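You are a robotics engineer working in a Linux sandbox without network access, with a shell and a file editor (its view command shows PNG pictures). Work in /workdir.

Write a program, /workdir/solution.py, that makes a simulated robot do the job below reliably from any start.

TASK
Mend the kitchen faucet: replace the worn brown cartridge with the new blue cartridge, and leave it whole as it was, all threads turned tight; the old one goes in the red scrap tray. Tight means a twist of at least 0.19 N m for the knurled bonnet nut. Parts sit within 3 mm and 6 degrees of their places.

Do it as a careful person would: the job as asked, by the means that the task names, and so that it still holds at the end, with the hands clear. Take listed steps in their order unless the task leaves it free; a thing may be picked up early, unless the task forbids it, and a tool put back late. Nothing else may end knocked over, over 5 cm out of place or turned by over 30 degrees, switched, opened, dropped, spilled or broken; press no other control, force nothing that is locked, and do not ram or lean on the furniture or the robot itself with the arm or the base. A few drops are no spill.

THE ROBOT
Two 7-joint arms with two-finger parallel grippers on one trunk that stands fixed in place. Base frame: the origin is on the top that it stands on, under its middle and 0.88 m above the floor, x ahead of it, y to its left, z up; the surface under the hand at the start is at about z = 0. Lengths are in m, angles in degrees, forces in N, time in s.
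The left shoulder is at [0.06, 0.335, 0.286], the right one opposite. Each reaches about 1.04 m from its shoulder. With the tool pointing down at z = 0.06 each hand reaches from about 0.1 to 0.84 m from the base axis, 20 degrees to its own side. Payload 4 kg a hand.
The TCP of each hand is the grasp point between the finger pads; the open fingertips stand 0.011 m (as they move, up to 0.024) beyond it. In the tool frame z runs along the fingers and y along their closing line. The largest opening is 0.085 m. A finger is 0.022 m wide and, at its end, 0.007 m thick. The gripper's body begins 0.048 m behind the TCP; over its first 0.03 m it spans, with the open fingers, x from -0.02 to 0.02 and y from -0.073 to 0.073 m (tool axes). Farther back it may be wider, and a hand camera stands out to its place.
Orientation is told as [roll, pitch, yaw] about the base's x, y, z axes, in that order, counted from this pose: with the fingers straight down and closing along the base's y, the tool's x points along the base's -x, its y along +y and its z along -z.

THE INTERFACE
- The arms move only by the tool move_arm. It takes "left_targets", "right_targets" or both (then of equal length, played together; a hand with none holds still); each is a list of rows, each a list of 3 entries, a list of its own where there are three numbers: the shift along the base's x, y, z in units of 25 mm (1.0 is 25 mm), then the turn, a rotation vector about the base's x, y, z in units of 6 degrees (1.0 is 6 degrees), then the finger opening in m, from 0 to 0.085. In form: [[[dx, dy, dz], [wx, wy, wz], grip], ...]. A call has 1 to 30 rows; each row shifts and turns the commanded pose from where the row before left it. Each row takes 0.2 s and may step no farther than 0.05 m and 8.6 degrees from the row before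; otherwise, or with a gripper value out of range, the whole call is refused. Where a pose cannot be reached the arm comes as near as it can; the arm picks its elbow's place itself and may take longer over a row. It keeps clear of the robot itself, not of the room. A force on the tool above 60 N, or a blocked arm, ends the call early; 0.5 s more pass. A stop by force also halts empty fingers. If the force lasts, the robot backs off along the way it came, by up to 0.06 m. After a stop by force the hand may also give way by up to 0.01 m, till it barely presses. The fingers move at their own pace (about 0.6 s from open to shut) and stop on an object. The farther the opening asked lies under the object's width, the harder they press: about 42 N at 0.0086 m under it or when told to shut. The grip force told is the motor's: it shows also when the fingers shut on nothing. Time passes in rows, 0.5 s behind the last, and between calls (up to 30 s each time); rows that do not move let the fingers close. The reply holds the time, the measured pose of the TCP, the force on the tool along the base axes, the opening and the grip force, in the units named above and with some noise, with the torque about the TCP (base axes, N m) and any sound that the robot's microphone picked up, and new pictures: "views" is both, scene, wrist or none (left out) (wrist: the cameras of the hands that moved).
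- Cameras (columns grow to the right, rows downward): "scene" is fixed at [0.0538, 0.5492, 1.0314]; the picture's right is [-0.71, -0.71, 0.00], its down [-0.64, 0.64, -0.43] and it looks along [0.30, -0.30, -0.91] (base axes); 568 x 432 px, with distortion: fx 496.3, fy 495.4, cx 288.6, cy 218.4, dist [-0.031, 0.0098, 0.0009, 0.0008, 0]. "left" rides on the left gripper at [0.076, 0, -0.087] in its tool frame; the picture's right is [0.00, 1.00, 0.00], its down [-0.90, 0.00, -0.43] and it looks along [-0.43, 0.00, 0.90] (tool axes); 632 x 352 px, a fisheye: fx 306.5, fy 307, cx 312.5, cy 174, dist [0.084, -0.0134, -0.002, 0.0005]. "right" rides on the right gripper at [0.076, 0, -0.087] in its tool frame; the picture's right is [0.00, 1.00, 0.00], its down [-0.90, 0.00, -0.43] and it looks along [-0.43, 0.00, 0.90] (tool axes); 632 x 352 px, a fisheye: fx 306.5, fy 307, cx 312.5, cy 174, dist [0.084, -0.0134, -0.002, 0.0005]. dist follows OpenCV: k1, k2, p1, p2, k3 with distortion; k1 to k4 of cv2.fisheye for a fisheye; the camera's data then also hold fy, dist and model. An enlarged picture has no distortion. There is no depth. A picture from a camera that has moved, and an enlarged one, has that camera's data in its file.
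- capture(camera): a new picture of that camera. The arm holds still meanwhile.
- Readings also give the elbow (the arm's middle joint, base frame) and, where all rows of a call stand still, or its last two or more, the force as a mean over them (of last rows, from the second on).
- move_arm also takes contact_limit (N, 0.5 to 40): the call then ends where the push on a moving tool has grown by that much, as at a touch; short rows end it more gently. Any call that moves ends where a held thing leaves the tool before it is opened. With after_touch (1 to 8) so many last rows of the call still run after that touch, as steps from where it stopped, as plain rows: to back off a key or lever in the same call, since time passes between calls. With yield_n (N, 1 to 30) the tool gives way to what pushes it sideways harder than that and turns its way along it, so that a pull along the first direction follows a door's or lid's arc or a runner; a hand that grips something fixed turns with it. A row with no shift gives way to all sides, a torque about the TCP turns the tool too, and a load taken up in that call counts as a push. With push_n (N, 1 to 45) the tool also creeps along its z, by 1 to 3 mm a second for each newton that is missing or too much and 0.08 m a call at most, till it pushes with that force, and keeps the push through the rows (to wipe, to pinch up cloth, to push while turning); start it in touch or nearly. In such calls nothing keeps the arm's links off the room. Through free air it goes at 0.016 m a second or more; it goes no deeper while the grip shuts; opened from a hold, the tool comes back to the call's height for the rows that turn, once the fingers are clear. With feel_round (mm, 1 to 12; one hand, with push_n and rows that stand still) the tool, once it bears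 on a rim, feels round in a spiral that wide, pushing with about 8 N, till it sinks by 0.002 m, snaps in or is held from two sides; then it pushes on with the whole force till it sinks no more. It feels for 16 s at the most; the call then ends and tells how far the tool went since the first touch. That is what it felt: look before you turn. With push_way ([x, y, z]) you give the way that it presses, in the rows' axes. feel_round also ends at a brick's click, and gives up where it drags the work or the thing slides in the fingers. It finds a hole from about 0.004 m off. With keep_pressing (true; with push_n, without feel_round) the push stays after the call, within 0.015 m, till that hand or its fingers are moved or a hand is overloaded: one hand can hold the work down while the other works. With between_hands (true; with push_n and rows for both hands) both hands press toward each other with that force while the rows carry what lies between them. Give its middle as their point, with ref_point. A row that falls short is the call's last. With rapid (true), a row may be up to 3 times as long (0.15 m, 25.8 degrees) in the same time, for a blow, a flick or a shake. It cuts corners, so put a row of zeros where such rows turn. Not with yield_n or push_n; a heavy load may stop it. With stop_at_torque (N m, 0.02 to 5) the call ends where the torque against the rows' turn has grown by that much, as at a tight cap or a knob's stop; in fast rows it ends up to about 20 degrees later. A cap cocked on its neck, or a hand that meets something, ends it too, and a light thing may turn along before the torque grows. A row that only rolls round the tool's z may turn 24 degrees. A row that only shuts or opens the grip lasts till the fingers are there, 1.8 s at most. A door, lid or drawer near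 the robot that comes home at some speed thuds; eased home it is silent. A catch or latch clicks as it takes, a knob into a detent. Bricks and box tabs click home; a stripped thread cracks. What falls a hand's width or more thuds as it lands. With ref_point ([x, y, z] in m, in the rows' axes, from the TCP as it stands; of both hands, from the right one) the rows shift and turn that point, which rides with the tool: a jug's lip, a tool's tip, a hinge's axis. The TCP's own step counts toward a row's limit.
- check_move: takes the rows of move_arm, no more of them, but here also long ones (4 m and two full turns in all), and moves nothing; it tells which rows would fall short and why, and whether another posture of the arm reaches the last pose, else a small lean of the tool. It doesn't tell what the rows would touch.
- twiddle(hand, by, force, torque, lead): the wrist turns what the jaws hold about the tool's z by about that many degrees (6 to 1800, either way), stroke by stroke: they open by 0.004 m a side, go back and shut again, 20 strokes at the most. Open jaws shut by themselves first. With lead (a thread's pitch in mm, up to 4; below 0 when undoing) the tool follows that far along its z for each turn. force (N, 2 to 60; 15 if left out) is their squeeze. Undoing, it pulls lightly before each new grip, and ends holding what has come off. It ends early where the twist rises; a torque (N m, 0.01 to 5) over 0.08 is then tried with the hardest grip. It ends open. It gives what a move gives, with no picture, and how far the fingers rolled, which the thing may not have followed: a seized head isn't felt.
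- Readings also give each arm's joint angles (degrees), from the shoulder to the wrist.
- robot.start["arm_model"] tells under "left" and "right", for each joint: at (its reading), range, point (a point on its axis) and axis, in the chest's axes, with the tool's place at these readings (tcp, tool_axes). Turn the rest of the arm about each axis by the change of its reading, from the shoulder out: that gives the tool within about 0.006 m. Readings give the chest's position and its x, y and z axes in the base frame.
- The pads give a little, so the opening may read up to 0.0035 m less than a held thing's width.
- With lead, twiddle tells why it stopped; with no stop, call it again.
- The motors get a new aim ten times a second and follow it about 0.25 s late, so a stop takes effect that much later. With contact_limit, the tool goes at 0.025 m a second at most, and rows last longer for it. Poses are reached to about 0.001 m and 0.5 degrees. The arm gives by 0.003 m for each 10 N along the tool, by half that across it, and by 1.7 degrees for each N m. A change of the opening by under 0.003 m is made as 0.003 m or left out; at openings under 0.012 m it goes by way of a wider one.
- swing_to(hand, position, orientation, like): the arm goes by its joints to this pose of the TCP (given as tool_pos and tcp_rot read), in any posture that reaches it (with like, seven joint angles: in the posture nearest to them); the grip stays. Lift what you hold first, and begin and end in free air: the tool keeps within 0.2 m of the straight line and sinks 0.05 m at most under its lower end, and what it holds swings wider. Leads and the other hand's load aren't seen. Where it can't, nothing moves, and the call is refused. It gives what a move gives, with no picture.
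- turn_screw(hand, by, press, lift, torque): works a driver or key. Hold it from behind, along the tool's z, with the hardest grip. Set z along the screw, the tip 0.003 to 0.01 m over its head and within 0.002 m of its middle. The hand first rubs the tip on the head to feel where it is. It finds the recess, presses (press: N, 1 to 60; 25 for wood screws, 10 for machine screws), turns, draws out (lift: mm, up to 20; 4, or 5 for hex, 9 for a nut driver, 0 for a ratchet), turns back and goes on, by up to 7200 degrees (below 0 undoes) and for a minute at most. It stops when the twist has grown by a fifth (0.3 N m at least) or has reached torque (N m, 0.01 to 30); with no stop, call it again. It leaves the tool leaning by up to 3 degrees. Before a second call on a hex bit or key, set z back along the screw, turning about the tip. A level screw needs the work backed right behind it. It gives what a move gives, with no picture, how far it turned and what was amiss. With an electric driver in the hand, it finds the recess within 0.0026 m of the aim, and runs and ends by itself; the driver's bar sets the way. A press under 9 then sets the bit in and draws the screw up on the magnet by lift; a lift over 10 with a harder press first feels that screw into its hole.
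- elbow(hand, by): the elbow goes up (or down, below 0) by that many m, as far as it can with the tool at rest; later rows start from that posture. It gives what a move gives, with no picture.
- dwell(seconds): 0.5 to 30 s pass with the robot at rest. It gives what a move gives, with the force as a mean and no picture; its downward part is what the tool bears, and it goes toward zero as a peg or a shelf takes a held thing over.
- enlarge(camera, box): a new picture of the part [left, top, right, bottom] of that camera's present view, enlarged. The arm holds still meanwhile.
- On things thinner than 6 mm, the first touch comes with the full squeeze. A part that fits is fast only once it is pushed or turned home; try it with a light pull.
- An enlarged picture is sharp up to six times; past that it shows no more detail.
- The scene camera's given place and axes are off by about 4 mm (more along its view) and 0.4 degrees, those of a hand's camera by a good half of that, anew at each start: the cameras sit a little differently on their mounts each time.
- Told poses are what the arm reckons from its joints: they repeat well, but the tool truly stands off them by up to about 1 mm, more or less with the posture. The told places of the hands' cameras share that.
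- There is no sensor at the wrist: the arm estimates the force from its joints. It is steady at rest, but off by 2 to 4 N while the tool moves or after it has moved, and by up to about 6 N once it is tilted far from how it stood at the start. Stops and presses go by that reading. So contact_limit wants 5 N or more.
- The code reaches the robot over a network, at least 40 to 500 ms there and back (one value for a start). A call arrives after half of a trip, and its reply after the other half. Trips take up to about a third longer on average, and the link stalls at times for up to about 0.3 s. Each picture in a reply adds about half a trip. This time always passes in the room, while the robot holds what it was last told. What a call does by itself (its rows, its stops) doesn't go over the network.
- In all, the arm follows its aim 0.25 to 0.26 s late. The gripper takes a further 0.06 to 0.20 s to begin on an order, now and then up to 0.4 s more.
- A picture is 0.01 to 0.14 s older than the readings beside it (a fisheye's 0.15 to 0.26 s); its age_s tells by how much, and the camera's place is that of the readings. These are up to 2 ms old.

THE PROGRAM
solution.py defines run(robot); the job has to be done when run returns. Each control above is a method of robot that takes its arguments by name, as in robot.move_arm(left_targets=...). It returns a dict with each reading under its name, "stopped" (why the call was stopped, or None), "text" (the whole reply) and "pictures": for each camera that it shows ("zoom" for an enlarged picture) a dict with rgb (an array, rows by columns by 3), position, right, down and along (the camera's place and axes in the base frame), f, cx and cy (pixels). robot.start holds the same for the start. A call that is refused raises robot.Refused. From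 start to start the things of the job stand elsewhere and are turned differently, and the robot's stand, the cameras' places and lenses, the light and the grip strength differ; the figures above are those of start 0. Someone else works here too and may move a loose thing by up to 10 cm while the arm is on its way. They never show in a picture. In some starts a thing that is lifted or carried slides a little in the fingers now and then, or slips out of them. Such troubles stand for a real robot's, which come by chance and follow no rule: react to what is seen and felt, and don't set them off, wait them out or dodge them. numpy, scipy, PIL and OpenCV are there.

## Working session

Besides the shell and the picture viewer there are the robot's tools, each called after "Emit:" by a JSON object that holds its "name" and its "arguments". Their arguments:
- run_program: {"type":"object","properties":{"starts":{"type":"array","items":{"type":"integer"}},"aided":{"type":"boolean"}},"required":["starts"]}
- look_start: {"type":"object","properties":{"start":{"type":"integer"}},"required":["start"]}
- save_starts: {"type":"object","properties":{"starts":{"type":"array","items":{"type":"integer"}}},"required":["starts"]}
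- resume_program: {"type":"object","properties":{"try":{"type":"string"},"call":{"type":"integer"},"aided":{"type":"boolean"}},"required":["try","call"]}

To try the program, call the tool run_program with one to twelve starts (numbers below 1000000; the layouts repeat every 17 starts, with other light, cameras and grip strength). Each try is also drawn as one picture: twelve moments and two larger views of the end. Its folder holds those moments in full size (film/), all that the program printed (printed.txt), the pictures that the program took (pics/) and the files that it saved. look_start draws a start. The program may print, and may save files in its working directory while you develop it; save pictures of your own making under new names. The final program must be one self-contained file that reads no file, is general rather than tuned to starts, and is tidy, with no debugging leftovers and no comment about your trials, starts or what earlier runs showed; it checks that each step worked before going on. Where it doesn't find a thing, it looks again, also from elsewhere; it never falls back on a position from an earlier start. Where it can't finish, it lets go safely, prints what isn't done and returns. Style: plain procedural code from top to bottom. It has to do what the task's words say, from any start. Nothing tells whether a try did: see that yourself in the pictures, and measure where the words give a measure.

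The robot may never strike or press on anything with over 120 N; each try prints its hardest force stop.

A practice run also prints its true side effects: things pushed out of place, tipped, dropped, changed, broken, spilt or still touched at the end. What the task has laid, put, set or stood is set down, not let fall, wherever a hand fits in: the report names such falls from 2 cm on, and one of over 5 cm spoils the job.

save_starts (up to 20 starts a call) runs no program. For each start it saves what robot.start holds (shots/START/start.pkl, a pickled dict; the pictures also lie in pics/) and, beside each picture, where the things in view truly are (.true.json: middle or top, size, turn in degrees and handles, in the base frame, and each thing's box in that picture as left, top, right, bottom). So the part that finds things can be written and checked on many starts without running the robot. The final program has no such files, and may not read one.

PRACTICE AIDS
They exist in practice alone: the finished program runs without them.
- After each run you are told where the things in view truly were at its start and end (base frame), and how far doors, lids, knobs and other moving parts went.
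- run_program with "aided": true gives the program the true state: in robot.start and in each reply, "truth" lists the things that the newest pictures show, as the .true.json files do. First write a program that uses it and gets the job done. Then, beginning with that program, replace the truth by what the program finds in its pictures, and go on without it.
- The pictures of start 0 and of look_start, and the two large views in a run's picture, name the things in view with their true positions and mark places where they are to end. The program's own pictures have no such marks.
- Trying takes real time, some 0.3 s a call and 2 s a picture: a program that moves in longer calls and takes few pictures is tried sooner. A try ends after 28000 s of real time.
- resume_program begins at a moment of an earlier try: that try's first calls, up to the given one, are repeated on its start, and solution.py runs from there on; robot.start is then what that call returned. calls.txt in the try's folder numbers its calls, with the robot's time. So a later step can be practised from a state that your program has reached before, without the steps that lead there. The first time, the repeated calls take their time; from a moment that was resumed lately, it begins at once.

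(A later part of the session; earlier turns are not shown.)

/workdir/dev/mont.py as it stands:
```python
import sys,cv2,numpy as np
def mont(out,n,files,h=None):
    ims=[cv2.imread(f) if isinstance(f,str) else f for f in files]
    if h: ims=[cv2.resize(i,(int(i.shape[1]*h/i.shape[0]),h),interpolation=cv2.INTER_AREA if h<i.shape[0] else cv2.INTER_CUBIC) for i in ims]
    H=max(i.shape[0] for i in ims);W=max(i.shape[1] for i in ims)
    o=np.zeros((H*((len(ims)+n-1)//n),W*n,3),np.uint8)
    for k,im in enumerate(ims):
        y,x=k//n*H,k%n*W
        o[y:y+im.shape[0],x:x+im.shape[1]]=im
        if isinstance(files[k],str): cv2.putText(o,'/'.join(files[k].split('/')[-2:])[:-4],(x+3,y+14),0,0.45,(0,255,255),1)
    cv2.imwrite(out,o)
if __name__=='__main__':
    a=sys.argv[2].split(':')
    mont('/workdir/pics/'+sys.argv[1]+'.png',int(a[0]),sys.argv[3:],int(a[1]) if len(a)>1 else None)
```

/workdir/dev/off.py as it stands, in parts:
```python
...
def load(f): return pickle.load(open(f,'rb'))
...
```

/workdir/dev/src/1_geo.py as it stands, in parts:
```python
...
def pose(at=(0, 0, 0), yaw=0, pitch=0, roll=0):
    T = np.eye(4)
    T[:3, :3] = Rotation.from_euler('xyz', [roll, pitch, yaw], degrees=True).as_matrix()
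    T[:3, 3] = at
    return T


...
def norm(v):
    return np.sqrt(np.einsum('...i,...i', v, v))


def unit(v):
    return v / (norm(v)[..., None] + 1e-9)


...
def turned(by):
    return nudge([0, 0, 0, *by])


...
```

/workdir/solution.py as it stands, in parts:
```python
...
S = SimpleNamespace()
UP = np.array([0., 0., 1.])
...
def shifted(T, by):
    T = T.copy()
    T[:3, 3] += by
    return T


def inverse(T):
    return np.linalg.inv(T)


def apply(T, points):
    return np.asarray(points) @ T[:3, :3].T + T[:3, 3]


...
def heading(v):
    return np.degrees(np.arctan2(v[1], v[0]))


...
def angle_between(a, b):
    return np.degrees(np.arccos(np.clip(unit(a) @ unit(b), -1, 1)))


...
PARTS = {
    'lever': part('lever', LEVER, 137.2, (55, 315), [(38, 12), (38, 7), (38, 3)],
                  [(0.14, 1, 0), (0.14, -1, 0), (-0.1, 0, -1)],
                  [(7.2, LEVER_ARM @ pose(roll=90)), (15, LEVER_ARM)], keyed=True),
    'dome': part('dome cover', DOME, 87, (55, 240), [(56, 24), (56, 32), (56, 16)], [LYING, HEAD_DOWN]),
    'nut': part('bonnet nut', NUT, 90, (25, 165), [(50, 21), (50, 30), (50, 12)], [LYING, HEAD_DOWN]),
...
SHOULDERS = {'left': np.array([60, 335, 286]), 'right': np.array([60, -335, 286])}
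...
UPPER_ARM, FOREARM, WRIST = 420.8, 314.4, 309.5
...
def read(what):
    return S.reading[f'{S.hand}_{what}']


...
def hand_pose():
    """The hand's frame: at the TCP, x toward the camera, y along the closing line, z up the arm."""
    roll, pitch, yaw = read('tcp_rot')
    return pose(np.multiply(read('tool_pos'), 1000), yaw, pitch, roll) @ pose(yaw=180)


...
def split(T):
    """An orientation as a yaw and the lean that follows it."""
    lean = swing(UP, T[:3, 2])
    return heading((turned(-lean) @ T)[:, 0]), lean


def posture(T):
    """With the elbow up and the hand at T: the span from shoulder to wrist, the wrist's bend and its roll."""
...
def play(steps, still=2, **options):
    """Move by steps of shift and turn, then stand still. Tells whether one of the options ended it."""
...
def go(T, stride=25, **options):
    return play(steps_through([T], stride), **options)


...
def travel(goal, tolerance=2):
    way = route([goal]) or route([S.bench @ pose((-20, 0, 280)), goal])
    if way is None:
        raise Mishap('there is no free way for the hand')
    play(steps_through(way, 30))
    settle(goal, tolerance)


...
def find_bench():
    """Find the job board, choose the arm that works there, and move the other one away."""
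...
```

```bash
cd /workdir && cp solution.py /tmp/sol_keep.py && cat > dev/e8.py <<'EOF'
def run(robot):
    S.__dict__.update(robot=robot, reading=robot.start, hand='right', held=None, grip=56)
    np.set_printoptions(precision=1, suppress=True, linewidth=200)
    def show(tag):
        print(tag,'%.1f'%S.reading['clock'],np.array(read('joint angles')),hand_pose()[:3,3],read('tcp_rot'),np.array(read('elbow'))*1000,S.reading['stopped'],[l[:200] for l in S.reading['text'].split('\n') if not l.startswith(('left_','right_','clock','chest'))])
    show('start')
    go(shifted(hand_pose(),UP*60)); show('up')
    S.reading=robot.elbow(hand='right',by=0.3); show('elbow')
    pos,rot=read('tool_pos'),read('tcp_rot')
    for k in range(4):
        j=np.array(read('joint angles')); d=np.clip(j[2],-40,40); like=j-[d,0,d,0,0,0,0]
        S.reading=robot.swing_to(hand='right',position=pos,orientation=rot,like=like.tolist()); show('swing %s'%like)
    for k in range(2):
        play([[0,0,0,0,0,-8]]*14); show('roll-')
        j=np.array(read('joint angles')); out=apply(hand_pose(),UP*WRIST)-SHOULDERS['right']
        like=np.array([heading(out),0,0,j[3],0,j[5],j[6]])
        if k==0:
            S.reading=robot.elbow(hand='right',by=0.3); show('elbow')
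        else:
            S.reading=robot.swing_to(hand='right',position=read('tool_pos'),orientation=read('tcp_rot'),like=like.tolist()); show('swing %s'%like)
        play([],still=10); show('still')
        play([[0,0,2,0,0,0]]*5+[[0,0,-2,0,0,0]]*5); show('updown')
        play([[0,0,0,0,0,8]]*28); show('roll+')
        play([[0,0,0,0,0,-8]]*14); show('roll0')
EOF
cat dev/src/*.py dev/e8.py > solution.py
```

```text
(no output)
```

Emit:
{"name": "resume_program", "arguments": {"try": "013_start3", "call": 52, "aided": true}}

```text
start 3: the program ran to its end; ended at 188 s after 18 calls; force stops 0; side effects: none; picture: runs/014_start3/film.png
truly, at the start (base frame, m): new blue cartridge middle [0.424, -0.281, 0.053], turned -164.0 degrees; dome cover middle [0.33, -0.219, 0.112], turned -83.0 degrees; lever handle middle [0.297, -0.223, 0.155], turned -83.0 degrees; red scrap tray top [0.353, -0.508, 0.019], turned -83.0 degrees; outlet tester middle [0.592, -0.442, 0.377], turned -83.0 degrees; moisture meter middle [0.564, 0.018, 0.373], turned -173.0 degrees; voltage pen middle [0.579, -0.081, 0.37], turned -173.0 degrees; line laser middle [0.607, -0.31, 0.408], turned -173.0 degrees; tape measure middle [0.637, -0.568, 0.38], turned -103.0 degrees; moisture meter button middle [0.592, 0.021, 0.389], slid to -0.0 (shut 0.0, open 0.003); laser measure middle [0.593, -0.18, 0.374], turned -173.0 degrees; voltage pen button middle [0.626, -0.076, 0.383], slid to -0.0 (shut 0.0, open 0.003); laser measure button middle [0.608, -0.179, 0.391], slid to -0.0 (shut 0.0, open 0.003); stud finder middle [0.556, 0.137, 0.376], turned -173.0 degrees; stud finder button middle [0.571, 0.139, 0.395], slid to -0.0 (shut 0.0, open 0.003); carpenters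 pencil middle [0.645, -0.678, 0.364], turned -170.0 degrees
truly, at the end (base frame, m): new blue cartridge middle [0.424, -0.281, 0.053], turned -164.0 degrees; dome cover middle [0.33, -0.219, 0.112], turned -83.0 degrees; lever handle middle [0.297, -0.223, 0.155], turned -83.0 degrees; red scrap tray top [0.353, -0.508, 0.019], turned -83.0 degrees; faucet body middle [0.282, -0.224, 0.058], turned -83.0 degrees; tees drawer middle [0.523, 0.476, 0.385], slid to 0.0 (shut 0.0, open 0.133); faucet job board middle [0.32, -0.22, 0.015], turned -83.0 degrees; elbows drawer middle [0.508, 0.606, 0.385], slid to 0.0 (shut 0.0, open 0.133); brads drawer middle [0.523, 0.476, 0.307], slid to -0.0 (shut 0.0, open 0.133); laser measure middle [0.593, -0.18, 0.374], turned -173.0 degrees; pucks drawer middle [0.508, 0.606, 0.307], slid to 0.0 (shut 0.0, open 0.133); laser measure button middle [0.608, -0.179, 0.391], slid to -0.0 (shut 0.0, open 0.003); wedges drawer middle [0.538, 0.346, 0.385], slid to 0.0 (shut 0.0, open 0.133); voltage pen middle [0.579, -0.081, 0.37], turned -173.0 degrees; faucet leaflet middle [0.57, -0.135, 0.133], turned -84.0 degrees; line laser middle [0.607, -0.31, 0.408], turned -173.0 degrees
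truly, parts that move: moisture meter button slides from 0 (shut) to 3 (open) mm: -0 at the start, -0 to -0 on the way, -0 at the end; voltage pen button slides from 0 (shut) to 3 (open) mm: -0 at the start, -0 to -0 on the way, -0 at the end; laser measure button slides from 0 (shut) to 3 (open) mm: -0 at the start, -0 to -0 on the way, -0 at the end; stud finder button slides from 0 (shut) to 3 (open) mm: -0 at the start, -0 to -0 on the way, -0 at the end; tees drawer slides from 0 (shut) to 133 (open) mm: 0 at the start, 0 to 0 on the way, 0 at the end; elbows drawer slides from 0 (shut) to 133 (open) mm: 0 at the start, 0 to 0 on the way, 0 at the end; brads drawer slides from 0 (shut) to 133 (open) mm: -0 at the start, -0 to -0 on the way, -0 at the end; pucks drawer slides from 0 (shut) to 133 (open) mm: 0 at the start, 0 to 0 on the way, 0 at the end
5] 145.3 [ 49.6  -1.   27.5 112.8   0.3  67.9 -15.8] [ 329.6 -219.   279.8] [-0.2, 0.1, -173.6] [  61.9 -336.8  707. ] None []
roll- 149.2 [  45.1   -0.6   22.7  112.6    0.4   68.  -128. ] [ 329.7 -219.   279.5] [-0.1, 0.1, 74.5] [  63.1 -336.   707.1] None ["right joints allow a turn about the tool's z of: [40.0, -300.0]"]
elbow 150.2 [  45.1   -0.6   22.7  112.6    0.4   68.  -128. ] [ 329.7 -219.   279.4] [-0.1, 0.1, 74.5] [  63.1 -336.   707.1] None ['right hand out of reach, approached as far as the arm can: row 1']
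still 152.8 [  45.1   -0.6   22.7  112.6    0.4   68.  -128. ] [ 329.7 -219.   279.5] [-0.1, 0.1, 74.5] [  63.1 -336.   707.1] None ["right joints allow a turn about the tool's z of: [40.0, -300.0]"]
updown 155.9 [  44.9   -0.6   22.5  112.5    0.4   68.  -128. ] [ 329.9 -218.8  279.3] [-0.1, 0.1, 74.5] [  63.1 -335.1  707.1] None ["right joints allow a turn about the tool's z of: [40.0, -300.0]"]
roll+ 162.6 [ 40.5  -0.3  18.1 112.4   0.4  68.   95.6] [ 330.1 -218.7  279.1] [-0.1, -0.3, -61.8] [  63.1 -335.1  707.1] None ["right joints allow a turn about the tool's z of: [270.0, -80.0]"]
roll0 166.4 [ 37.2  -0.4  15.7 112.3  -0.3  68.1 -14.9] [ 330.2 -219.2  279.6] [-0.4, -0.1, -173.5] [  62.1 -335.1  707.1] None ["right joints allow a turn about the tool's z of: [160.0, -190.0]"]
roll- 170.3 [  34.6   -0.4   12.4  112.4    0.1   67.9 -127.8] [ 329.2 -218.8  279.2] [-0.1, 0.0, 74.5] [  61.9 -336.   707. ] None ["right joints allow a turn about the tool's z of: [40.0, -300.0]"]
swing [  23.4    0.     0.   112.4    0.    67.9 -127.8] 171.9 [  34.6   -0.4   12.4  112.4    0.1   67.9 -127.8] [ 329.3 -218.9  279.2] [-0.1, 0.0, 74.5] [  61.9 -336.   707. ] None []
still 174.6 [  34.6   -0.4   12.4  112.4    0.1   67.9 -127.8] [ 329.3 -218.9  279.2] [-0.1, 0.0, 74.5] [  61.9 -336.   707. ] None ["right joints allow a turn about the tool's z of: [40.0, -300.0]"]
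updown 177.7 [  34.5   -0.4   12.3  112.5    0.1   67.8 -127.8] [ 329.4 -218.7  278.7] [-0.1, 0.0, 74.5] [  61.9 -334.9  707. ] None ["right joints allow a turn about the tool's z of: [40.0, -300.0]"]
roll+ 184.4 [ 31.2  -0.2   8.8 112.2   0.3  68.1  95.8] [ 329.3 -218.7  279.1] [-0.1, -0.2, -61.7] [  61.9 -334.9  707. ] None ["right joints allow a turn about the tool's z of: [270.0, -70.0]"]
roll0 188.2 [ 29.2  -0.1   7.2 112.2  -0.1  68.  -15.4] [ 329.6 -218.5  279. ] [-0.1, -0.1, -173.4] [  63.  -335.   707.1] None ["right joints allow a turn about the tool's z of: [160.0, -190.0]"]
```

```bash
cd /workdir && head -8 runs/014_start3/printed.txt | cut -c1-260
```

```text
start 132.1 [152.7  -4.8 131.5 121.3   4.3  55.6 -17.1] [ 330.  -219.2  218.7] [-0.1, 0.0, -173.6] [  94.1 -330.   705.9] None ['2.98 times; it has an f, cx and cy of its own']
up 133.9 [147.2   2.2 130.7 113.3  -1.9  68.1  -9.4] [ 329.9 -218.8  279.4] [-0.1, 0.1, -173.6] [  50.9 -305.1  706.1] None ["right joints allow a turn about the tool's z of: [240.0, -180.0]"]
elbow 134.9 [147.2   2.2 130.7 113.3  -1.9  68.1  -9.4] [ 329.9 -218.9  279.3] [-0.1, 0.0, -173.6] [  50.9 -305.1  706.1] None ['right hand out of reach, approached as far as the arm can: row 1']
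swing [107.2   2.2  90.7 113.3  -1.9  68.1  -9.4] 137.1 [117.5   9.3 107.6 113.7  -9.5  69.3   0.2] [ 329.4 -219.2  278.9] [-0.1, 0.0, -173.6] [  38.1 -257.8  700. ] None []
swing [ 77.5   9.3  67.6 113.7  -9.5  69.3   0.2] 139.9 [ 87.2  -3.3  63.5 113.5   3.   67.9 -18.4] [ 329.8 -219.1  279.5] [-0.2, 0.1, -173.6] [  68.  -349.   706.1] None []
swing [ 47.2  -3.3  23.5 113.5   3.   67.9 -18.4] 142.6 [ 67.6  -1.7  45.1 113.2   1.2  67.9 -16.5] [ 329.8 -219.2  279.7] [-0.2, 0.1, -173.6] [  64.2 -340.1  707.1] None []
swing [ 27.6  -1.7   5.1 113.2   1.2  67.9 -16.5] 145.3 [ 49.6  -1.   27.5 112.8   0.3  67.9 -15.8] [ 329.6 -219.   279.8] [-0.2, 0.1, -173.6] [  61.9 -336.8  707. ] None []
roll- 149.2 [  45.1   -0.6   22.7  112.6    0.4   68.  -128. ] [ 329.7 -219.   279.5] [-0.1, 0.1, 74.5] [  63.1 -336.   707.1] None ["right joints allow a turn about the tool's z of: [40.0, -300.0]"]
```

```bash
cd /workdir && cat > dev/t11.py <<'EOF'
exec(open('/workdir/dev/off.py').read())
import re
from scipy.optimize import least_squares
def fk(m,q):
    T=np.eye(4); pts=[]
    for a,p,ax,v in zip(m['at'],m['point'],m['axis'],q):
        p=np.array(p)*1000; pts.append(apply(T,p))
        T=T@pose(p)@turned(unit(np.array(ax))*(v-a))@pose(-p)
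    E=np.eye(4); E[:3,:3]=np.transpose(m['tool_axes']); E[:3,3]=np.array(m['tcp'])*1000
    return T@E,pts
def ik(m,T,q0,j3):
    def f(q):
        U=fk(m,q)[0]; return np.r_[U[:3,3]-T[:3,3],100*(U[:3,:3]-T[:3,:3]).ravel(),q[2]-j3]
    return least_squares(f,q0).x
if __name__=='__main__':
  for s,h in ((3,'right'),(5,'left'),(7,'left'),(9,'left'),(0,'left')):
    m=load(f'/workdir/shots/{s}/start.pkl')['arm_model'][h]; n=0
    for l in open(f'/workdir/runs/013_start{s}/log.txt'):
        g=re.search(r' at (.*) j \[(.*?)\]',l)
        if not g: continue
        q=np.array(g[2].split(),float)
        if abs(q[2])<45: continue
        n+=1
        if n>9: break
        T,p=fk(m,q); out=p[5]-p[1]; hd=heading(out)*(-1 if h=='left' else 1)
        c=ik(m,T,np.r_[hd,0,0,q[3],0,q[5],q[6]],0)
        dev=np.array([fk(m,x)[0][:3,3]-T[:3,3] for x in np.linspace(q,c,11)])
        print(s,g[1],q,c.round(),'dev',dev[norm(dev).argmax()].round(),'elbow z %.0f'%(p[3][2]-fk(m,c)[1][3][2]))
EOF
python3 dev/t11.py
```

```text
3 [ 27.4  -0.  286.6] y-0.0 t0.3 [ 64.   4.  47. 108.  -3.  70. -10.] [ 21.   4.   0. 107.   0.  70. -15.] dev [ 0. -1. -2.] elbow z -0
3 [ -0.1  -0.4 204.8] y0.1 t0.2 [ 74.   8.  59. 122.  -9.  54.  -4.] [ 22.   6.  -0. 121.  -0.  53. -15.] dev [-1. -2. -5.] elbow z -3
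3 [ -0.5  -0.  205.3] y-110.2 t0.1 [ 92.  21.  90. 123. -25.  60. -93.] [  22.    6.    0.  121.   -1.   53. -126.] dev [-13.  -9. -25.] elbow z -28
3 [  0.5  -0.9 289.8] y-110.3 t0.1 [107.  19. 108. 112. -18.  75. -98.] [  22.   -0.    0.  110.    1.   70. -127.] dev [ -3.  -8. -35.] elbow z -25
3 [  0.3  -0.7 289.7] y0.0 t0.1 [134.   4. 119. 112.  -4.  70.  -7.] [ 22.  -0.   0. 110.  -0.  70. -15.] dev [  5.  -2. -10.] elbow z -1
3 [ -29.8 -249.8  309.8] y-0.1 t9.9 [109.   8. 152. 113. -12.  68.  54.] [-34.  -6.  -0. 112.  -7.  66.  43.] dev [  5.  -8. -33.] elbow z -2
3 [-30.2  -0.3 310. ] y0.3 t10.2 [117.  36. 136. 119. -30.  80.  33.] [ 28. -12.   0. 118.   4.  65. -23.] dev [-19. -24. -81.] elbow z -73
3 [-29.7 249.9 310.6] y-0.3 t10.0 [122.  41. 102.  96. -38.  84. -12.] [ 66.  11.   0.  94.   9.  70. -61.] dev [  4. -37. -66.] elbow z -99
3 [-31.  149.6 310.7] y-90.2 t9.9 [110.  47. 110.  97. -34.  98. -83.] [  55.   10.    0.   95.    7.   82. -140.] dev [ -2. -38. -59.] elbow z -132
5 [-30.3   0.6 310.7] y0.1 t10.2 [ 29. -40.  46. 120.  28.  80.  -5.] [-66. -14.  -0. 119.  -9.  70.  55.] dev [-19. -24.  26.] elbow z -82
5 [ 26.4  -0.  286.2] y0.1 t0.2 [ 48. -28.  70. 114.  27.  77.  -2.] [-50.  -2.   0. 112.  -0.  69.  35.] dev [-12.  -8.  42.] elbow z -46
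5 [-10.7  23.4 285.7] y114.8 t0.3 [  9. -11.  59. 116.  10.  70. -84.] [-59.  -4.  -0. 115.  -0.  69. -71.] dev [-2.  0.  9.] elbow z -6
5 [ -1.8  -0.6 290.1] y108.9 t0.2 [  8. -11.  52. 116.   9.  72. -83.] [-53.  -5.   0. 115.   0.  71. -71.] dev [-2.  0.  7.] elbow z -5
5 [ -2.1  -0.1 204.9] y109.3 t0.1 [  6.  -0.  61. 128.   0.  52. -70.] [-54.   1.   0. 127.  -0.  52. -71.] dev [-1.  2.  0.] elbow z 0
5 [ -2.5  -0.3 204.7] y-0.7 t0.2 [  4.  -0.  59. 128.   0.  52.  40.] [-54.   1.   0. 127.  -0.  52.  39.] dev [-1.  2.  0.] elbow z 0
5 [ -2.3  -0.1 204.9] y-110.5 t0.2 [  1.  -0.  56. 128.   0.  52. 150.] [-54.   1.  -0. 127.  -0.  52. 149.] dev [-1.  2.  0.] elbow z 0
5 [ -2.2   0.1 290. ] y-110.9 t0.3 [  6. -11.  50. 116.   9.  71. 138.] [-53.  -5.   0. 115.   0.  70. 150.] dev [-2.  0.  6.] elbow z -5
5 [-29.8 249.8 310.3] y0.3 t10.1 [ 51. -23. 125.  88.  10.  73.  59.] [-89.  17.   0.  87. -10.  74.  76.] dev [ -8. -24. 129.] elbow z -14
7 [ 26.1  -0.4 285.5] y-0.0 t0.2 [ 75. -30.  57. 120.  25.  79. -30.] [-14.  -8.  -0. 119.   0.  70.  11.] dev [-13.   0.  26.] elbow z -49
7 [  3.9   0.4 204.4] y-0.7 t0.1 [ 64. -19.  63. 134.  20.  56. -16.] [-15.  -5.   0. 133.  -1.  52.  13.] dev [-0.  5. 15.] elbow z -19
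7 [  3.1   0.8 204.7] y-110.9 t0.1 [ 94. -49.  59. 134.  41.  80.  52.] [-16.  -5.  -0. 133.   0.  53. 123.] dev [-27.   0.  50.] elbow z -139
7 [  2.2   0.2 289.8] y-110.9 t0.1 [ 90. -46.  48. 122.  32.  92.  57.] [-15. -12.   0. 121.  -0.  72. 123.] dev [-34.  -4.  36.] elbow z -115
7 [  3.8  -0.1 289.6] y-0.9 t0.3 [ 51. -22.  45. 121.  16.  76. -14.] [-15. -12.  -0. 120.   0.  72.  13.] dev [-5.  0. 10.] elbow z -20
7 [-30.1 250.1 310.4] y-0.1 t9.7 [ 57. -58.  56. 106.  48.  98.  -1.] [-70.   2.  -0. 105. -10.  70.  72.] dev [-47. -74. 106.] elbow z -193
7 [-30.1 150.2 310.2] y-89.8 t10.1 [ 68. -58.  54. 108.  36. 104.  71.] [-58.   0.   0. 107.  -7.  81. 147.] dev [-50. -50.  85.] elbow z -193
7 [ -30.3 -120.   310.3] y90.0 t9.9 [139. -45.  48. 118.  30. 104. 170.] [ 34. -12.   0. 117.   7.  81. 233.] dev [-28.  16.  35.] elbow z -111
7 [ -0.1   0.  218.4] y0.3 t0.2 [ 78. -32.  61. 132.  31.  68. -36.] [-14.  -7.   0. 131.   1.  56.  11.] dev [-9.  3. 29.] elbow z -58
9 [ 27.9  -0.8 285.5] y-0.1 t0.1 [ 36.  18.  47.  94. -14.  74.  26.] [ 1. 15. -0. 93. -0. 72. 11.] dev [-2.  1. -8.] elbow z -8
9 [ -9.8  25.6 285.9] y115.1 t0.1 [ 52.  24.  79. 100. -24.  77. -70.] [ -4.  12.  -0.  98.  -0.  71. -98.] dev [ -9.   5. -26.] elbow z -30
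9 [ -2.4   2.7 289.5] y110.3 t0.2 [ 55.  23.  78.  99. -23.  77. -70.] [ -1.  11.   0.  97.   0.  71. -97.] dev [ -7.   6. -25.] elbow z -28
9 [ -0.6   3.1 205.2] y110.3 t0.5 [ 50.  29.  72. 109. -30.  64. -64.] [  0.  17.  -0. 107.   1.  56. -98.] dev [-18.   5. -25.] elbow z -38
9 [-30.5 249.3 310.8] y-0.0 t9.9 [ -3.  23.  50.  85. -27.  76.  69.] [-37.  19.  -0.  84.  -8.  71.  52.] dev [ -4.   0. -12.] elbow z -13
9 [ -50.2 -317.1  220.1] y-59.6 t29.5 [ -9.   8. -48. 128. -26.  24.  57.] [ 35.   4.  -0. 129. -39.  28.  70.] dev [-1.  3. -6.] elbow z -2
0 [-10.9 -23.9 285.6] y-115.2 t0.2 [ 78. -27.  64. 117.  24.  77.  93.] [-14.  -5.   0. 116.  -1.  70. 129.] dev [-12.   1.  31.] elbow z -42
0 [ 26.1  -1.1 285.9] y-0.0 t0.1 [ 51.  -2.  67. 111.   1.  69.  16.] [-17.   1.  -0. 109.  -1.  69.  17.] dev [1. 2. 3.] elbow z -0
0 [ -9.8  23.8 286. ] y115.2 t0.2 [ 34.  -7.  52. 115.   6.  70. -99.] [-23.  -3.  -0. 114.   0.  70. -92.] dev [-0.  1.  4.] elbow z -2
0 [ -5.2   3.1 290.2] y109.9 t0.1 [ 39.  -8.  52. 114.   6.  71. -99.] [-19.  -3.   0. 113.  -1.  71. -90.] dev [-1.  1.  5.] elbow z -3
0 [ -4.9   2.6 205.4] y109.9 t0.1 [ 35.   3.  57. 126.  -3.  53. -86.] [-19.   3.  -0. 125.   0.  53. -91.] dev [-0.  1. -1.] elbow z -0
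0 [ -4.8   2.8 204.9] y0.2 t0.2 [ 26.   2.  47. 126.  -2.  52.  23.] [-19.   3.   0. 125.  -0.  52.  20.] dev [-0.  1. -1.] elbow z 0
0 [-29.6 249.7 310.5] y0.4 t10.0 [ 61. -24. 102.  97.  17.  71.  40.] [-62.  10.  -0.  95. -10.  70.  66.] dev [-16. -13.  91.] elbow z -27
0 [-30.  150.  310.1] y-90.0 t9.8 [ 70. -40.  80.  98.  30.  91.  97.] [-51.   9.   0.  96.  -6.  82. 143.] dev [-33. -28. 101.] elbow z -89
0 [ -0.2   0.8 218.9] y0.2 t0.2 [ 28.   1.  47. 124.  -0.  55.  20.] [-18.   2.  -0. 123.   1.  55.  18.] dev [-0.  1. -0.] elbow z 0
```

```bash
cd /workdir && cat > dev/e8.py <<'EOF'
def run(robot):
    S.__dict__.update(robot=robot, reading=robot.start, hand=None, held=None, mount=np.eye(4), where=dict.fromkeys(PARTS), hints={}, laid=set())
    np.set_printoptions(precision=0, suppress=True, linewidth=200)
    log=open('log.txt','w')
    def show(tag):
        print(tag,'%.1f'%S.reading['clock'],np.array(read('joint angles')),apply(inverse(S.bench),hand_pose()[:3,3]),np.array(read('elbow'))*1000,S.reading['stopped'] or '',[l[:200] for l in S.reading['text'].split('\n') if 'joint ' in l and 'end' in l] or '',file=log,flush=True)
    def canon():
        j=np.array(read('joint angles')); out=apply(hand_pose(),UP*WRIST)-SHOULDERS[S.hand]
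        lean=angle_between(out,UP)-np.degrees(np.arccos((UPPER_ARM**2-FOREARM**2+out@out)/(2*norm(out)*UPPER_ARM)))
        sg=-1 if S.hand=='left' else 1
        return np.array([sg*heading(out),lean,0,j[3],0,180-lean-j[3],sg*posture(hand_pose())[2]])
    def sw(like):
        try: S.reading=robot.swing_to(hand=S.hand,position=read('tool_pos'),orientation=read('tcp_rot'),like=like.tolist()); show('  swing %s'%like)
        except robot.Refused as e: print('  refused',like,str(e)[:200],file=log)
    find_bench()
    home=S.bench@pose((-20,0,300))
    travel(home); show('home')
    sw(canon())
    for rep in range(2):
      for at,yaw in (((0,0,205),110),((0,0,205),-110),((-30,-250,310),0),((-30,250,310),0),((-30,150,310),-90),((-30,-120,310),90),((55,315,120),0),((0,0,220),0)):
        try: travel(S.bench@pose(at,yaw))
        except Mishap as e: print(e,file=log)
        show('go')
        if rep==0 and abs(read('joint angles')[2])>15: S.reading=robot.elbow(hand=S.hand,by=0.3); show('  elbow')
    travel(home); show('home')
    sw(canon()); sw(canon())
    c=canon(); c[0]=min(c[0]+180,165); c[2]=165; c[1]*=-1
    sw(c); sw(c); sw(canon()); sw(canon())
EOF
cat dev/src/*.py dev/e8.py > solution.py
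```

```text
(no output)
```

Emit:
{"name": "run_program", "arguments": {"starts": [3,7,9], "aided": true}}

```text
start 3: the program ran to its end; ended at 142 s after 34 calls; force stops 0; side effects: none; picture: runs/015_start3/film.png
truly, at the start (base frame, m): new blue cartridge middle [0.424, -0.281, 0.053], turned -164.0 degrees; dome cover middle [0.33, -0.219, 0.112], turned -83.0 degrees; lever handle middle [0.297, -0.223, 0.155], turned -83.0 degrees; red scrap tray top [0.353, -0.508, 0.019], turned -83.0 degrees; outlet tester middle [0.592, -0.442, 0.377], turned -83.0 degrees; moisture meter middle [0.564, 0.018, 0.373], turned -173.0 degrees; voltage pen middle [0.579, -0.081, 0.37], turned -173.0 degrees; line laser middle [0.607, -0.31, 0.408], turned -173.0 degrees; tape measure middle [0.637, -0.568, 0.38], turned -103.0 degrees; moisture meter button middle [0.592, 0.021, 0.389], slid to -0.0 (shut 0.0, open 0.003); laser measure middle [0.593, -0.18, 0.374], turned -173.0 degrees; voltage pen button middle [0.626, -0.076, 0.383], slid to -0.0 (shut 0.0, open 0.003); laser measure button middle [0.608, -0.179, 0.391], slid to -0.0 (shut 0.0, open 0.003); stud finder middle [0.556, 0.137, 0.376], turned -173.0 degrees; stud finder button middle [0.571, 0.139, 0.395], slid to -0.0 (shut 0.0, open 0.003); carpenters pencil middle [0.645, -0.678, 0.364], turned -170.0 degrees
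truly, at the end (base frame, m): new blue cartridge middle [0.424, -0.281, 0.053], turned -164.0 degrees; dome cover middle [0.33, -0.219, 0.112], turned -83.0 degrees; lever handle middle [0.297, -0.223, 0.155], turned -83.0 degrees; red scrap tray top [0.353, -0.508, 0.019], turned -83.0 degrees; tees drawer middle [0.523, 0.476, 0.385], slid to 0.0 (shut 0.0, open 0.133); faucet body middle [0.282, -0.224, 0.058], turned -83.0 degrees; elbows drawer middle [0.508, 0.606, 0.385], slid to 0.0 (shut 0.0, open 0.133); brads drawer middle [0.523, 0.476, 0.307], slid to -0.0 (shut 0.0, open 0.133); laser measure middle [0.593, -0.18, 0.374], turned -173.0 degrees; faucet job board middle [0.32, -0.22, 0.015], turned -83.0 degrees; pucks drawer middle [0.508, 0.606, 0.307], slid to 0.0 (shut 0.0, open 0.133); laser measure button middle [0.608, -0.179, 0.391], slid to -0.0 (shut 0.0, open 0.003); wedges drawer middle [0.538, 0.346, 0.385], slid to 0.0 (shut 0.0, open 0.133); voltage pen middle [0.579, -0.081, 0.37], turned -173.0 degrees; line laser middle [0.607, -0.31, 0.408], turned -173.0 degrees; spares drawer middle [0.538, 0.346, 0.307], slid to 0.0 (shut 0.0, open 0.133)
truly, parts that move: moisture meter button slides from 0 (shut) to 3 (open) mm: -0 at the start, -0 to -0 on the way, -0 at the end; voltage pen button slides from 0 (shut) to 3 (open) mm: -0 at the start, -0 to -0 on the way, -0 at the end; laser measure button slides from 0 (shut) to 3 (open) mm: -0 at the start, -0 to -0 on the way, -0 at the end; stud finder button slides from 0 (shut) to 3 (open) mm: -0 at the start, -0 to -0 on the way, -0 at the end; tees drawer slides from 0 (shut) to 133 (open) mm: 0 at the start, 0 to 0 on the way, 0 at the end; elbows drawer slides from 0 (shut) to 133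 (open) mm: 0 at the start, 0 to 0 on the way, 0 at the end; brads drawer slides from 0 (shut) to 133 (open) mm: -0 at the start, -0 to -0 on the way, -0 at the end; pucks drawer slides from 0 (shut) to 133 (open) mm: 0 at the start, 0 to 0 on the way, 0 at the end

start 7: the program ran to its end; ended at 141 s after 35 calls; force stops 0; side effects: none; picture: runs/015_start7/film.png
truly, at the start (base frame, m): new blue cartridge middle [0.166, 0.186, 0.053], turned 178.0 degrees; dome cover middle [0.263, 0.383, 0.112], turned -88.0 degrees; lever handle middle [0.229, 0.382, 0.155], turned -88.0 degrees; red scrap tray top [0.263, 0.093, 0.019], turned -88.0 degrees; voltage pen middle [0.522, 0.5, 0.37], turned -178.0 degrees; laser measure middle [0.528, 0.4, 0.374], turned -178.0 degrees; laser measure button middle [0.544, 0.401, 0.391], slid to -0.0 (shut 0.0, open 0.003); moisture meter middle [0.515, 0.6, 0.373], turned -178.0 degrees; voltage pen button middle [0.569, 0.502, 0.383], slid to -0.0 (shut 0.0, open 0.003); tape measure middle [0.541, 0.01, 0.38], turned -108.0 degrees; outlet tester middle [0.507, 0.139, 0.377], turned -88.0 degrees; moisture meter button middle [0.542, 0.601, 0.389], slid to -0.0 (shut 0.0, open 0.003); carpenters pencil middle [0.54, -0.1, 0.364], turned -175.0 degrees; sander switch middle [0.446, 0.062, 0.108], turned to -25.0 degrees (shut -25.0, open 25.0); line laser middle [0.532, 0.27, 0.408], turned -178.0 degrees; stud finder middle [0.516, 0.72, 0.376], turned -178.0 degrees
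truly, at the end (base frame, m): new blue cartridge middle [0.166, 0.186, 0.053], turned 178.0 degrees; dome cover middle [0.263, 0.383, 0.112], turned -88.0 degrees; lever handle middle [0.229, 0.382, 0.155], turned -88.0 degrees; red scrap tray top [0.263, 0.093, 0.019], turned -88.0 degrees; faucet body middle [0.215, 0.381, 0.058], turned -88.0 degrees; faucet job board middle [0.253, 0.382, 0.015], turned -88.0 degrees; laser measure middle [0.528, 0.4, 0.374], turned -178.0 degrees; laser measure button middle [0.544, 0.401, 0.391], slid to -0.0 (shut 0.0, open 0.003); voltage pen middle [0.522, 0.5, 0.37], turned -178.0 degrees; line laser middle [0.532, 0.27, 0.408], turned -178.0 degrees; faucet leaflet middle [0.498, 0.443, 0.133], turned -90.0 degrees; line laser switch middle [0.542, 0.271, 0.463], turned to -25.0 degrees (shut -25.0, open 25.0); voltage pen button middle [0.569, 0.502, 0.383], slid to -0.0 (shut 0.0, open 0.003); moisture meter middle [0.515, 0.6, 0.373], turned -178.0 degrees; outlet tester middle [0.507, 0.139, 0.377], turned -88.0 degrees; moisture meter button middle [0.542, 0.601, 0.389], slid to -0.0 (shut 0.0, open 0.003)
truly, parts that move: laser measure button slides from 0 (shut) to 3 (open) mm: -0 at the start, -0 to -0 on the way, -0 at the end; voltage pen button slides from 0 (shut) to 3 (open) mm: -0 at the start, -0 to -0 on the way, -0 at the end; moisture meter button slides from 0 (shut) to 3 (open) mm: -0 at the start, -0 to -0 on the way, -0 at the end; sander switch turns from -25 (shut) to 25 (open) degrees: -25 at the start, -25 to -25 on the way, -25 at the end; line laser switch turns from -25 (shut) to 25 (open) degrees: -25 at the start, -25 to -25 on the way, -25 at the end; stud finder button slides from 0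 (shut) to 3 (open) mm: -0 at the start, -0 to -0 on the way, -0 at the end; sanding pad turns from 0 (shut) to 360 (open) degrees: -0 at the start, -0 to -0 on the way, -0 at the end; spares drawer slides from 0 (shut) to 133 (open) mm: 0 at the start, 0 to 0 on the way, 0 at the end

start 9: the program ran to its end; ended at 145 s after 35 calls; force stops 0; side effects: none; picture: runs/015_start9/film.png
truly, at the start (base frame, m): new blue cartridge middle [0.421, 0.139, 0.053], turned -53.0 degrees; dome cover middle [0.441, 0.332, 0.112], turned -103.0 degrees; lever handle middle [0.408, 0.34, 0.155], turned -103.0 degrees; red scrap tray top [0.364, 0.052, 0.019], turned -103.0 degrees; outlet tester middle [0.611, 0.032, 0.377], turned -103.0 degrees; sander switch middle [0.531, -0.026, 0.108], turned to -25.0 degrees (shut -25.0, open 25.0); tape measure middle [0.61, -0.101, 0.38], turned -123.0 degrees; moisture meter middle [0.741, 0.474, 0.373], turned 167.0 degrees; voltage pen middle [0.721, 0.376, 0.37], turned 167.0 degrees; red scrap tray middle [0.364, 0.052, 0.029], turned -103.0 degrees; laser measure middle [0.7, 0.278, 0.374], turned 167.0 degrees; moisture meter button middle [0.768, 0.468, 0.389], slid to -0.0 (shut 0.0, open 0.003); line laser middle [0.67, 0.152, 0.408], turned 167.0 degrees; laser measure button middle [0.716, 0.275, 0.391], slid to -0.0 (shut 0.0, open 0.003); voltage pen button middle [0.767, 0.365, 0.383], slid to -0.0 (shut 0.0, open 0.003); carpenters pencil middle [0.58, -0.207, 0.364], turned 170.0 degrees
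truly, at the end (base frame, m): new blue cartridge middle [0.421, 0.139, 0.053], turned -53.0 degrees; dome cover middle [0.441, 0.332, 0.112], turned -103.0 degrees; lever handle middle [0.408, 0.34, 0.155], turned -103.0 degrees; red scrap tray top [0.364, 0.052, 0.019], turned -103.0 degrees; faucet body middle [0.394, 0.343, 0.058], turned -103.0 degrees; faucet job board middle [0.431, 0.334, 0.015], turned -103.0 degrees; laser measure middle [0.7, 0.278, 0.374], turned 167.0 degrees; laser measure button middle [0.716, 0.275, 0.391], slid to -0.0 (shut 0.0, open 0.003); voltage pen middle [0.721, 0.376, 0.37], turned 167.0 degrees; line laser middle [0.67, 0.152, 0.408], turned 167.0 degrees; faucet leaflet middle [0.683, 0.294, 0.133], turned -103.0 degrees; line laser switch middle [0.68, 0.15, 0.463], turned to -25.0 degrees (shut -25.0, open 25.0); voltage pen button middle [0.767, 0.365, 0.383], slid to -0.0 (shut 0.0, open 0.003); moisture meter middle [0.741, 0.474, 0.373], turned 167.0 degrees; outlet tester middle [0.611, 0.032, 0.377], turned -103.0 degrees; moisture meter button middle [0.768, 0.468, 0.389], slid to -0.0 (shut 0.0, open 0.003)
truly, parts that move: sander switch turns from -25 (shut) to 25 (open) degrees: -25 at the start, -25 to -25 on the way, -25 at the end; moisture meter button slides from 0 (shut) to 3 (open) mm: -0 at the start, -0 to -0 on the way, -0 at the end; laser measure button slides from 0 (shut) to 3 (open) mm: -0 at the start, -0 to -0 on the way, -0 at the end; voltage pen button slides from 0 (shut) to 3 (open) mm: -0 at the start, -0 to -0 on the way, -0 at the end; sanding pad turns from 0 (shut) to 360 (open) degrees: -0 at the start, -0 to -0 on the way, -0 at the end; spares drawer slides from 0 (shut) to 133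 (open) mm: 0 at the start, 0 to 0 on the way, 0 at the end; line laser switch turns from -25 (shut) to 25 (open) degrees: -25 at the start, -25 to -25 on the way, -25 at the end
```

```bash
cd /workdir && for s in 3 7 9; do echo == $s; cat runs/015_start$s/log.txt | sed -E 's/ +/ /g; s/\. / /g; s/\.\]/]/g' | cut -c1-220; done
```

```text
== 3
home 14.2 [ 70 -5 45 111 4 72 -20] [-20 1 301] [ 56 -363 705] 
 swing [ 24 -2 0 111 0 71 -17] 17.3 [ 32 -3 9 110 1 72 -16] [-20 1 302] [ 47 -344 706] 
go 22.1 [ 27 7 6 120 -1 53 97] [ -1 -0 204] [ 108 -312 704] 
go 30.5 [ 47 7 29 121 -4 53 -118] [ -1 -0 204] [ 101 -295 703] 
 elbow 31.5 [ 47 7 29 121 -4 53 -118] [ -1 -0 204] [ 101 -295 703] 
go 36.3 [ 20 1 48 105 -1 74 36] [ -30 -250 311] [ 73 -333 706] 
 elbow 37.3 [ 20 1 48 105 -1 74 36] [ -30 -250 310] [ 73 -333 706] 
go 43.5 [ 59 15 1 88 -0 77 -51] [-30 251 311] [ 122 -237 691] 
go 47.8 [ 59 6 14 100 -2 74 -128] [-30 149 309] [ 86 -297 705] 
go 54.4 [ 54 -10 49 112 8 75 90] [ -31 -120 309] [ 26 -390 701] 
 elbow 55.4 [ 54 -10 49 112 8 75 90] [ -31 -120 309] [ 26 -390 701] 
go 61.6 [ 76 43 36 87 -28 60 -26] [ 54 314 120] [135 -52 593] 
 elbow 63.1 [ 68 40 21 87 -16 56 -35] [ 54 314 120] [169 -80 607] 
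go 67.9 [ 47 6 28 119 -3 56 -10] [ -0 -0 219] [ 94 -302 704] 
 elbow 68.8 [ 47 6 28 119 -3 56 -10] [ -0 -0 219] [ 94 -302 704] 
go 73.6 [ 40 7 21 120 -3 53 100] [ 0 -1 206] [ 104 -301 703] 
go 82.1 [ 60 8 43 121 -6 54 -116] [ 0 -1 206] [ 96 -282 702] 
go 86.9 [ 44 -0 72 106 0 74 35] [ -30 -249 311] [ 70 -334 707] 
go 93.1 [ 74 16 21 88 -6 77 -45] [-31 250 311] [ 97 -221 691] 
go 97.5 [ 77 6 33 101 -4 74 -126] [-29 150 309] [ 77 -286 704] 
go 104.1 [ 90 -27 64 112 24 82 64] [ -30 -121 309] [ 68 -518 662] 
go 110.3 [ 90 55 69 88 -52 74 -7] [ 54 315 121] [ 68 19 521] 
go 115.0 [ 92 24 94 120 -27 65 22] [ 0 -0 220] [ 67 -151 667] 
home 117.7 [109 22 114 112 -21 79 18] [-19 0 300] [ 19 -169 673] 
 swing [ 23 -2 0 112 0 70 -16] 123.7 [ 25 -2 2 110 0 72 -15] [-20 -0 301] [ 47 -342 706] 
 swing [ 23 -2 0 110 0 72 -16] 124.6 [ 25 -2 2 110 0 72 -15] [-20 -0 300] [ 47 -342 706] 
 swing [165 2 165 110 0 72 -16] 132.0 [161 4 146 111 -2 72 -8] [-19 -0 300] [ 33 -303 705] 
 swing [165 2 165 110 0 72 -16] 133.3 [155 5 140 111 -3 72 -7] [-19 -0 300] [ 32 -298 705] 
 swing [ 23 -2 0 111 0 71 -17] 140.3 [ 31 -2 8 110 1 72 -16] [-19 0 300] [ 48 -343 706] 
 swing [ 23 -2 0 110 0 71 -17] 141.5 [ 31 -2 8 110 1 72 -16] [-19 0 300] [ 48 -343 706] 
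== 7
home 13.8 [ 55 -28 40 122 18 81 -24] [-20 -2 300] [-48 494 658] 
 swing [-12 -17 0 122 0 75 10] 17.5 [-12 -16 1 121 1 75 11] [-20 -2 300] [-58 310 689] 
go 22.1 [-30 -6 -15 133 -2 53 -95] [ 0 0 205] [ 17 311 704] 
 elbow 23.0 [-30 -6 -15 133 -2 53 -95] [ 0 0 205] [ 17 311 704] 
go 31.1 [ -6 -7 7 134 1 53 121] [ -0 0 205] [ 12 330 704] 
go 35.7 [-36 -13 -68 109 -12 76 -30] [ -30 -249 310] [-25 280 695] 
 elbow 36.9 [-25 -8 -63 109 -8 75 -37] [ -30 -249 310] [ -4 310 701] 
go 43.0 [-38 4 27 102 -2 74 63] [-31 251 309] [ 85 357 705] 
 elbow 43.8 [-38 4 27 102 -2 74 63] [-31 251 309] [ 85 357 705] 
go 48.0 [-28 -8 20 112 2 75 135] [-30 150 311] [ 9 310 703] 
 elbow 48.9 [-28 -8 20 112 2 74 135] [-30 150 311] [ 10 310 703] 
go 55.4 [-69 -36 -43 118 -24 90 -60] [ -30 -119 311] [-37 97 623] 
 elbow 58.5 [ -2 -17 -17 119 -5 78 -104] [ -30 -119 311] [-66 330 687] 
go 64.6 [-41 31 22 104 -15 47 69] [ 55 315 120] [221 480 644] 
 elbow 65.5 [-41 31 22 104 -15 47 69] [ 55 315 120] [221 480 644] 
go 70.1 [ -6 -8 7 132 1 56 10] [ -0 0 219] [ -0 329 702] 
go 74.7 [-18 -6 -4 133 -1 53 -97] [ -0 0 206] [ 15 321 704] 
go 82.8 [ 5 -7 17 134 2 53 118] [ 0 -0 205] [ 10 340 704] 
go 87.4 [-31 -11 -66 109 -10 76 -34] [ -30 -250 311] [-16 294 698] 
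go 93.5 [-40 4 24 102 -2 74 62] [-29 251 311] [ 84 357 705] 
go 97.7 [-30 -8 18 113 2 74 135] [-30 150 309] [ 12 308 703] 
go 104.2 [-73 -39 -44 118 -25 92 -57] [ -30 -120 309] [-25 78 612] 
go 110.3 [-81 36 -36 103 26 50 30] [ 54 315 120] [ 93 572 629] 
go 115.0 [-79 -14 -52 130 -12 59 32] [ -0 -0 221] [ 33 229 693] 
home 117.5 [-75 -23 -37 120 -14 79 41] [-20 0 300] [ 11 170 672] 
 swing [-13 -17 0 120 0 76 11] 121.0 [-14 -17 1 121 0 75 12] [-21 0 300] [-58 307 689] 
 swing [-13 -17 0 121 0 75 11] 121.8 [-14 -17 1 121 0 75 12] [-21 0 300] [-59 307 689] 
 swing [165 17 165 121 0 76 11] 130.7 [142 18 169 122 -4 76 27] [-20 0 300] [-31 235 686] 
 swing [165 17 165 121 0 76 11] 131.5 [142 18 169 122 -4 76 27] [-20 0 300] [-31 235 686] 
 swing [-13 -17 0 122 0 75 11] 140.0 [-12 -16 2 121 0 75 12] [-20 0 300] [-56 311 690] 
 swing [-14 -16 0 121 0 75 12] 140.9 [-12 -16 2 121 0 75 12] [-20 0 300] [-55 311 690] 
== 9
home 14.7 [20 8 24 99 -3 73 18] [-19 -1 301] [122 314 702] 
 swing [ 1 8 0 99 0 73 13] 16.8 [ 1 8 2 99 -0 73 15] [-19 -0 301] [122 334 702] 
go 21.6 [ 13 17 16 108 -5 56 -91] [ -0 -1 204] [180 307 689] 
 elbow 22.6 [ 13 17 16 108 -5 56 -91] [ -0 -0 205] [180 307 689] 
go 31.0 [-20 19 -27 107 11 57 113] [ -0 -0 205] [182 382 685] 
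 elbow 32.0 [-20 19 -27 107 11 57 113] [ -0 -0 205] [182 382 685] 
go 36.8 [ 21 11 -22 95 5 75 -30] [ -31 -250 310] [134 307 699] 
 elbow 37.8 [ 21 11 -22 95 5 75 -30] [ -31 -250 310] [134 307 699] 
go 44.0 [-29 24 3 76 -1 81 46] [-30 250 310] [206 418 670] 
go 48.4 [-34 16 -16 88 4 76 121] [-29 150 309] [152 398 691] 
 elbow 49.4 [-34 16 -16 88 4 76 121] [-29 150 309] [151 398 691] 
go 56.0 [ 8 6 -13 100 2 74 -96] [ -30 -121 309] [100 330 705] 
go 62.2 [-37 48 -16 70 13 64 35] [ 56 314 121] [305 523 568] 
 elbow 63.6 [-32 47 -4 70 3 63 41] [ 56 314 121] [319 495 573] 
go 68.4 [ -6 16 -9 106 3 59 10] [ -1 0 219] [172 348 691] 
go 73.2 [ 10 16 12 108 -4 57 -91] [ -0 -0 206] [179 315 689] 
go 81.5 [-24 20 -31 106 12 58 112] [ 0 0 206] [184 391 683] 
go 86.3 [ 19 12 -24 94 5 75 -30] [ -30 -250 309] [139 308 699] 
go 92.5 [-29 24 3 76 -1 80 46] [-32 250 310] [204 417 671] 
go 97.0 [-34 16 -17 88 5 77 120] [-30 150 310] [153 399 690] 
go 103.6 [ 8 6 -13 100 2 74 -97] [ -31 -121 309] [101 330 705] 
go 109.8 [-38 48 -16 70 14 64 34] [ 55 314 120] [303 525 568] 
go 114.5 [-19 17 -24 105 8 60 6] [ 1 0 220] [174 375 688] 
home 117.3 [-21 10 -24 98 4 73 10] [-20 0 300] [121 360 701] 
 swing [ 1 8 0 98 0 73 14] 119.3 [-1 8 -1 99 0 73 14] [-20 -0 300] [120 337 702] 
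 swing [ 1 8 0 99 0 73 14] 120.2 [-1 8 -1 99 0 73 14] [-20 0 300] [120 337 702] 
 swing [165 -8 165 99 0 73 14] 127.8 [ -9 9 -10 98 2 73 12] [-21 -0 299] [122 345 702] 
 swing [165 -8 165 99 0 73 14] 136.0 [154 -9 154 100 4 73 14] [-20 -0 299] [122 341 702] 
 swing [ 1 8 0 100 0 72 13] 143.8 [ 2 8 3 99 -0 73 15] [-20 0 299] [122 333 702] 
 swing [ 0 8 0 99 0 73 13] 144.7 [ 2 8 3 99 -0 73 15] [-20 0 299] [121 333 702] 
```

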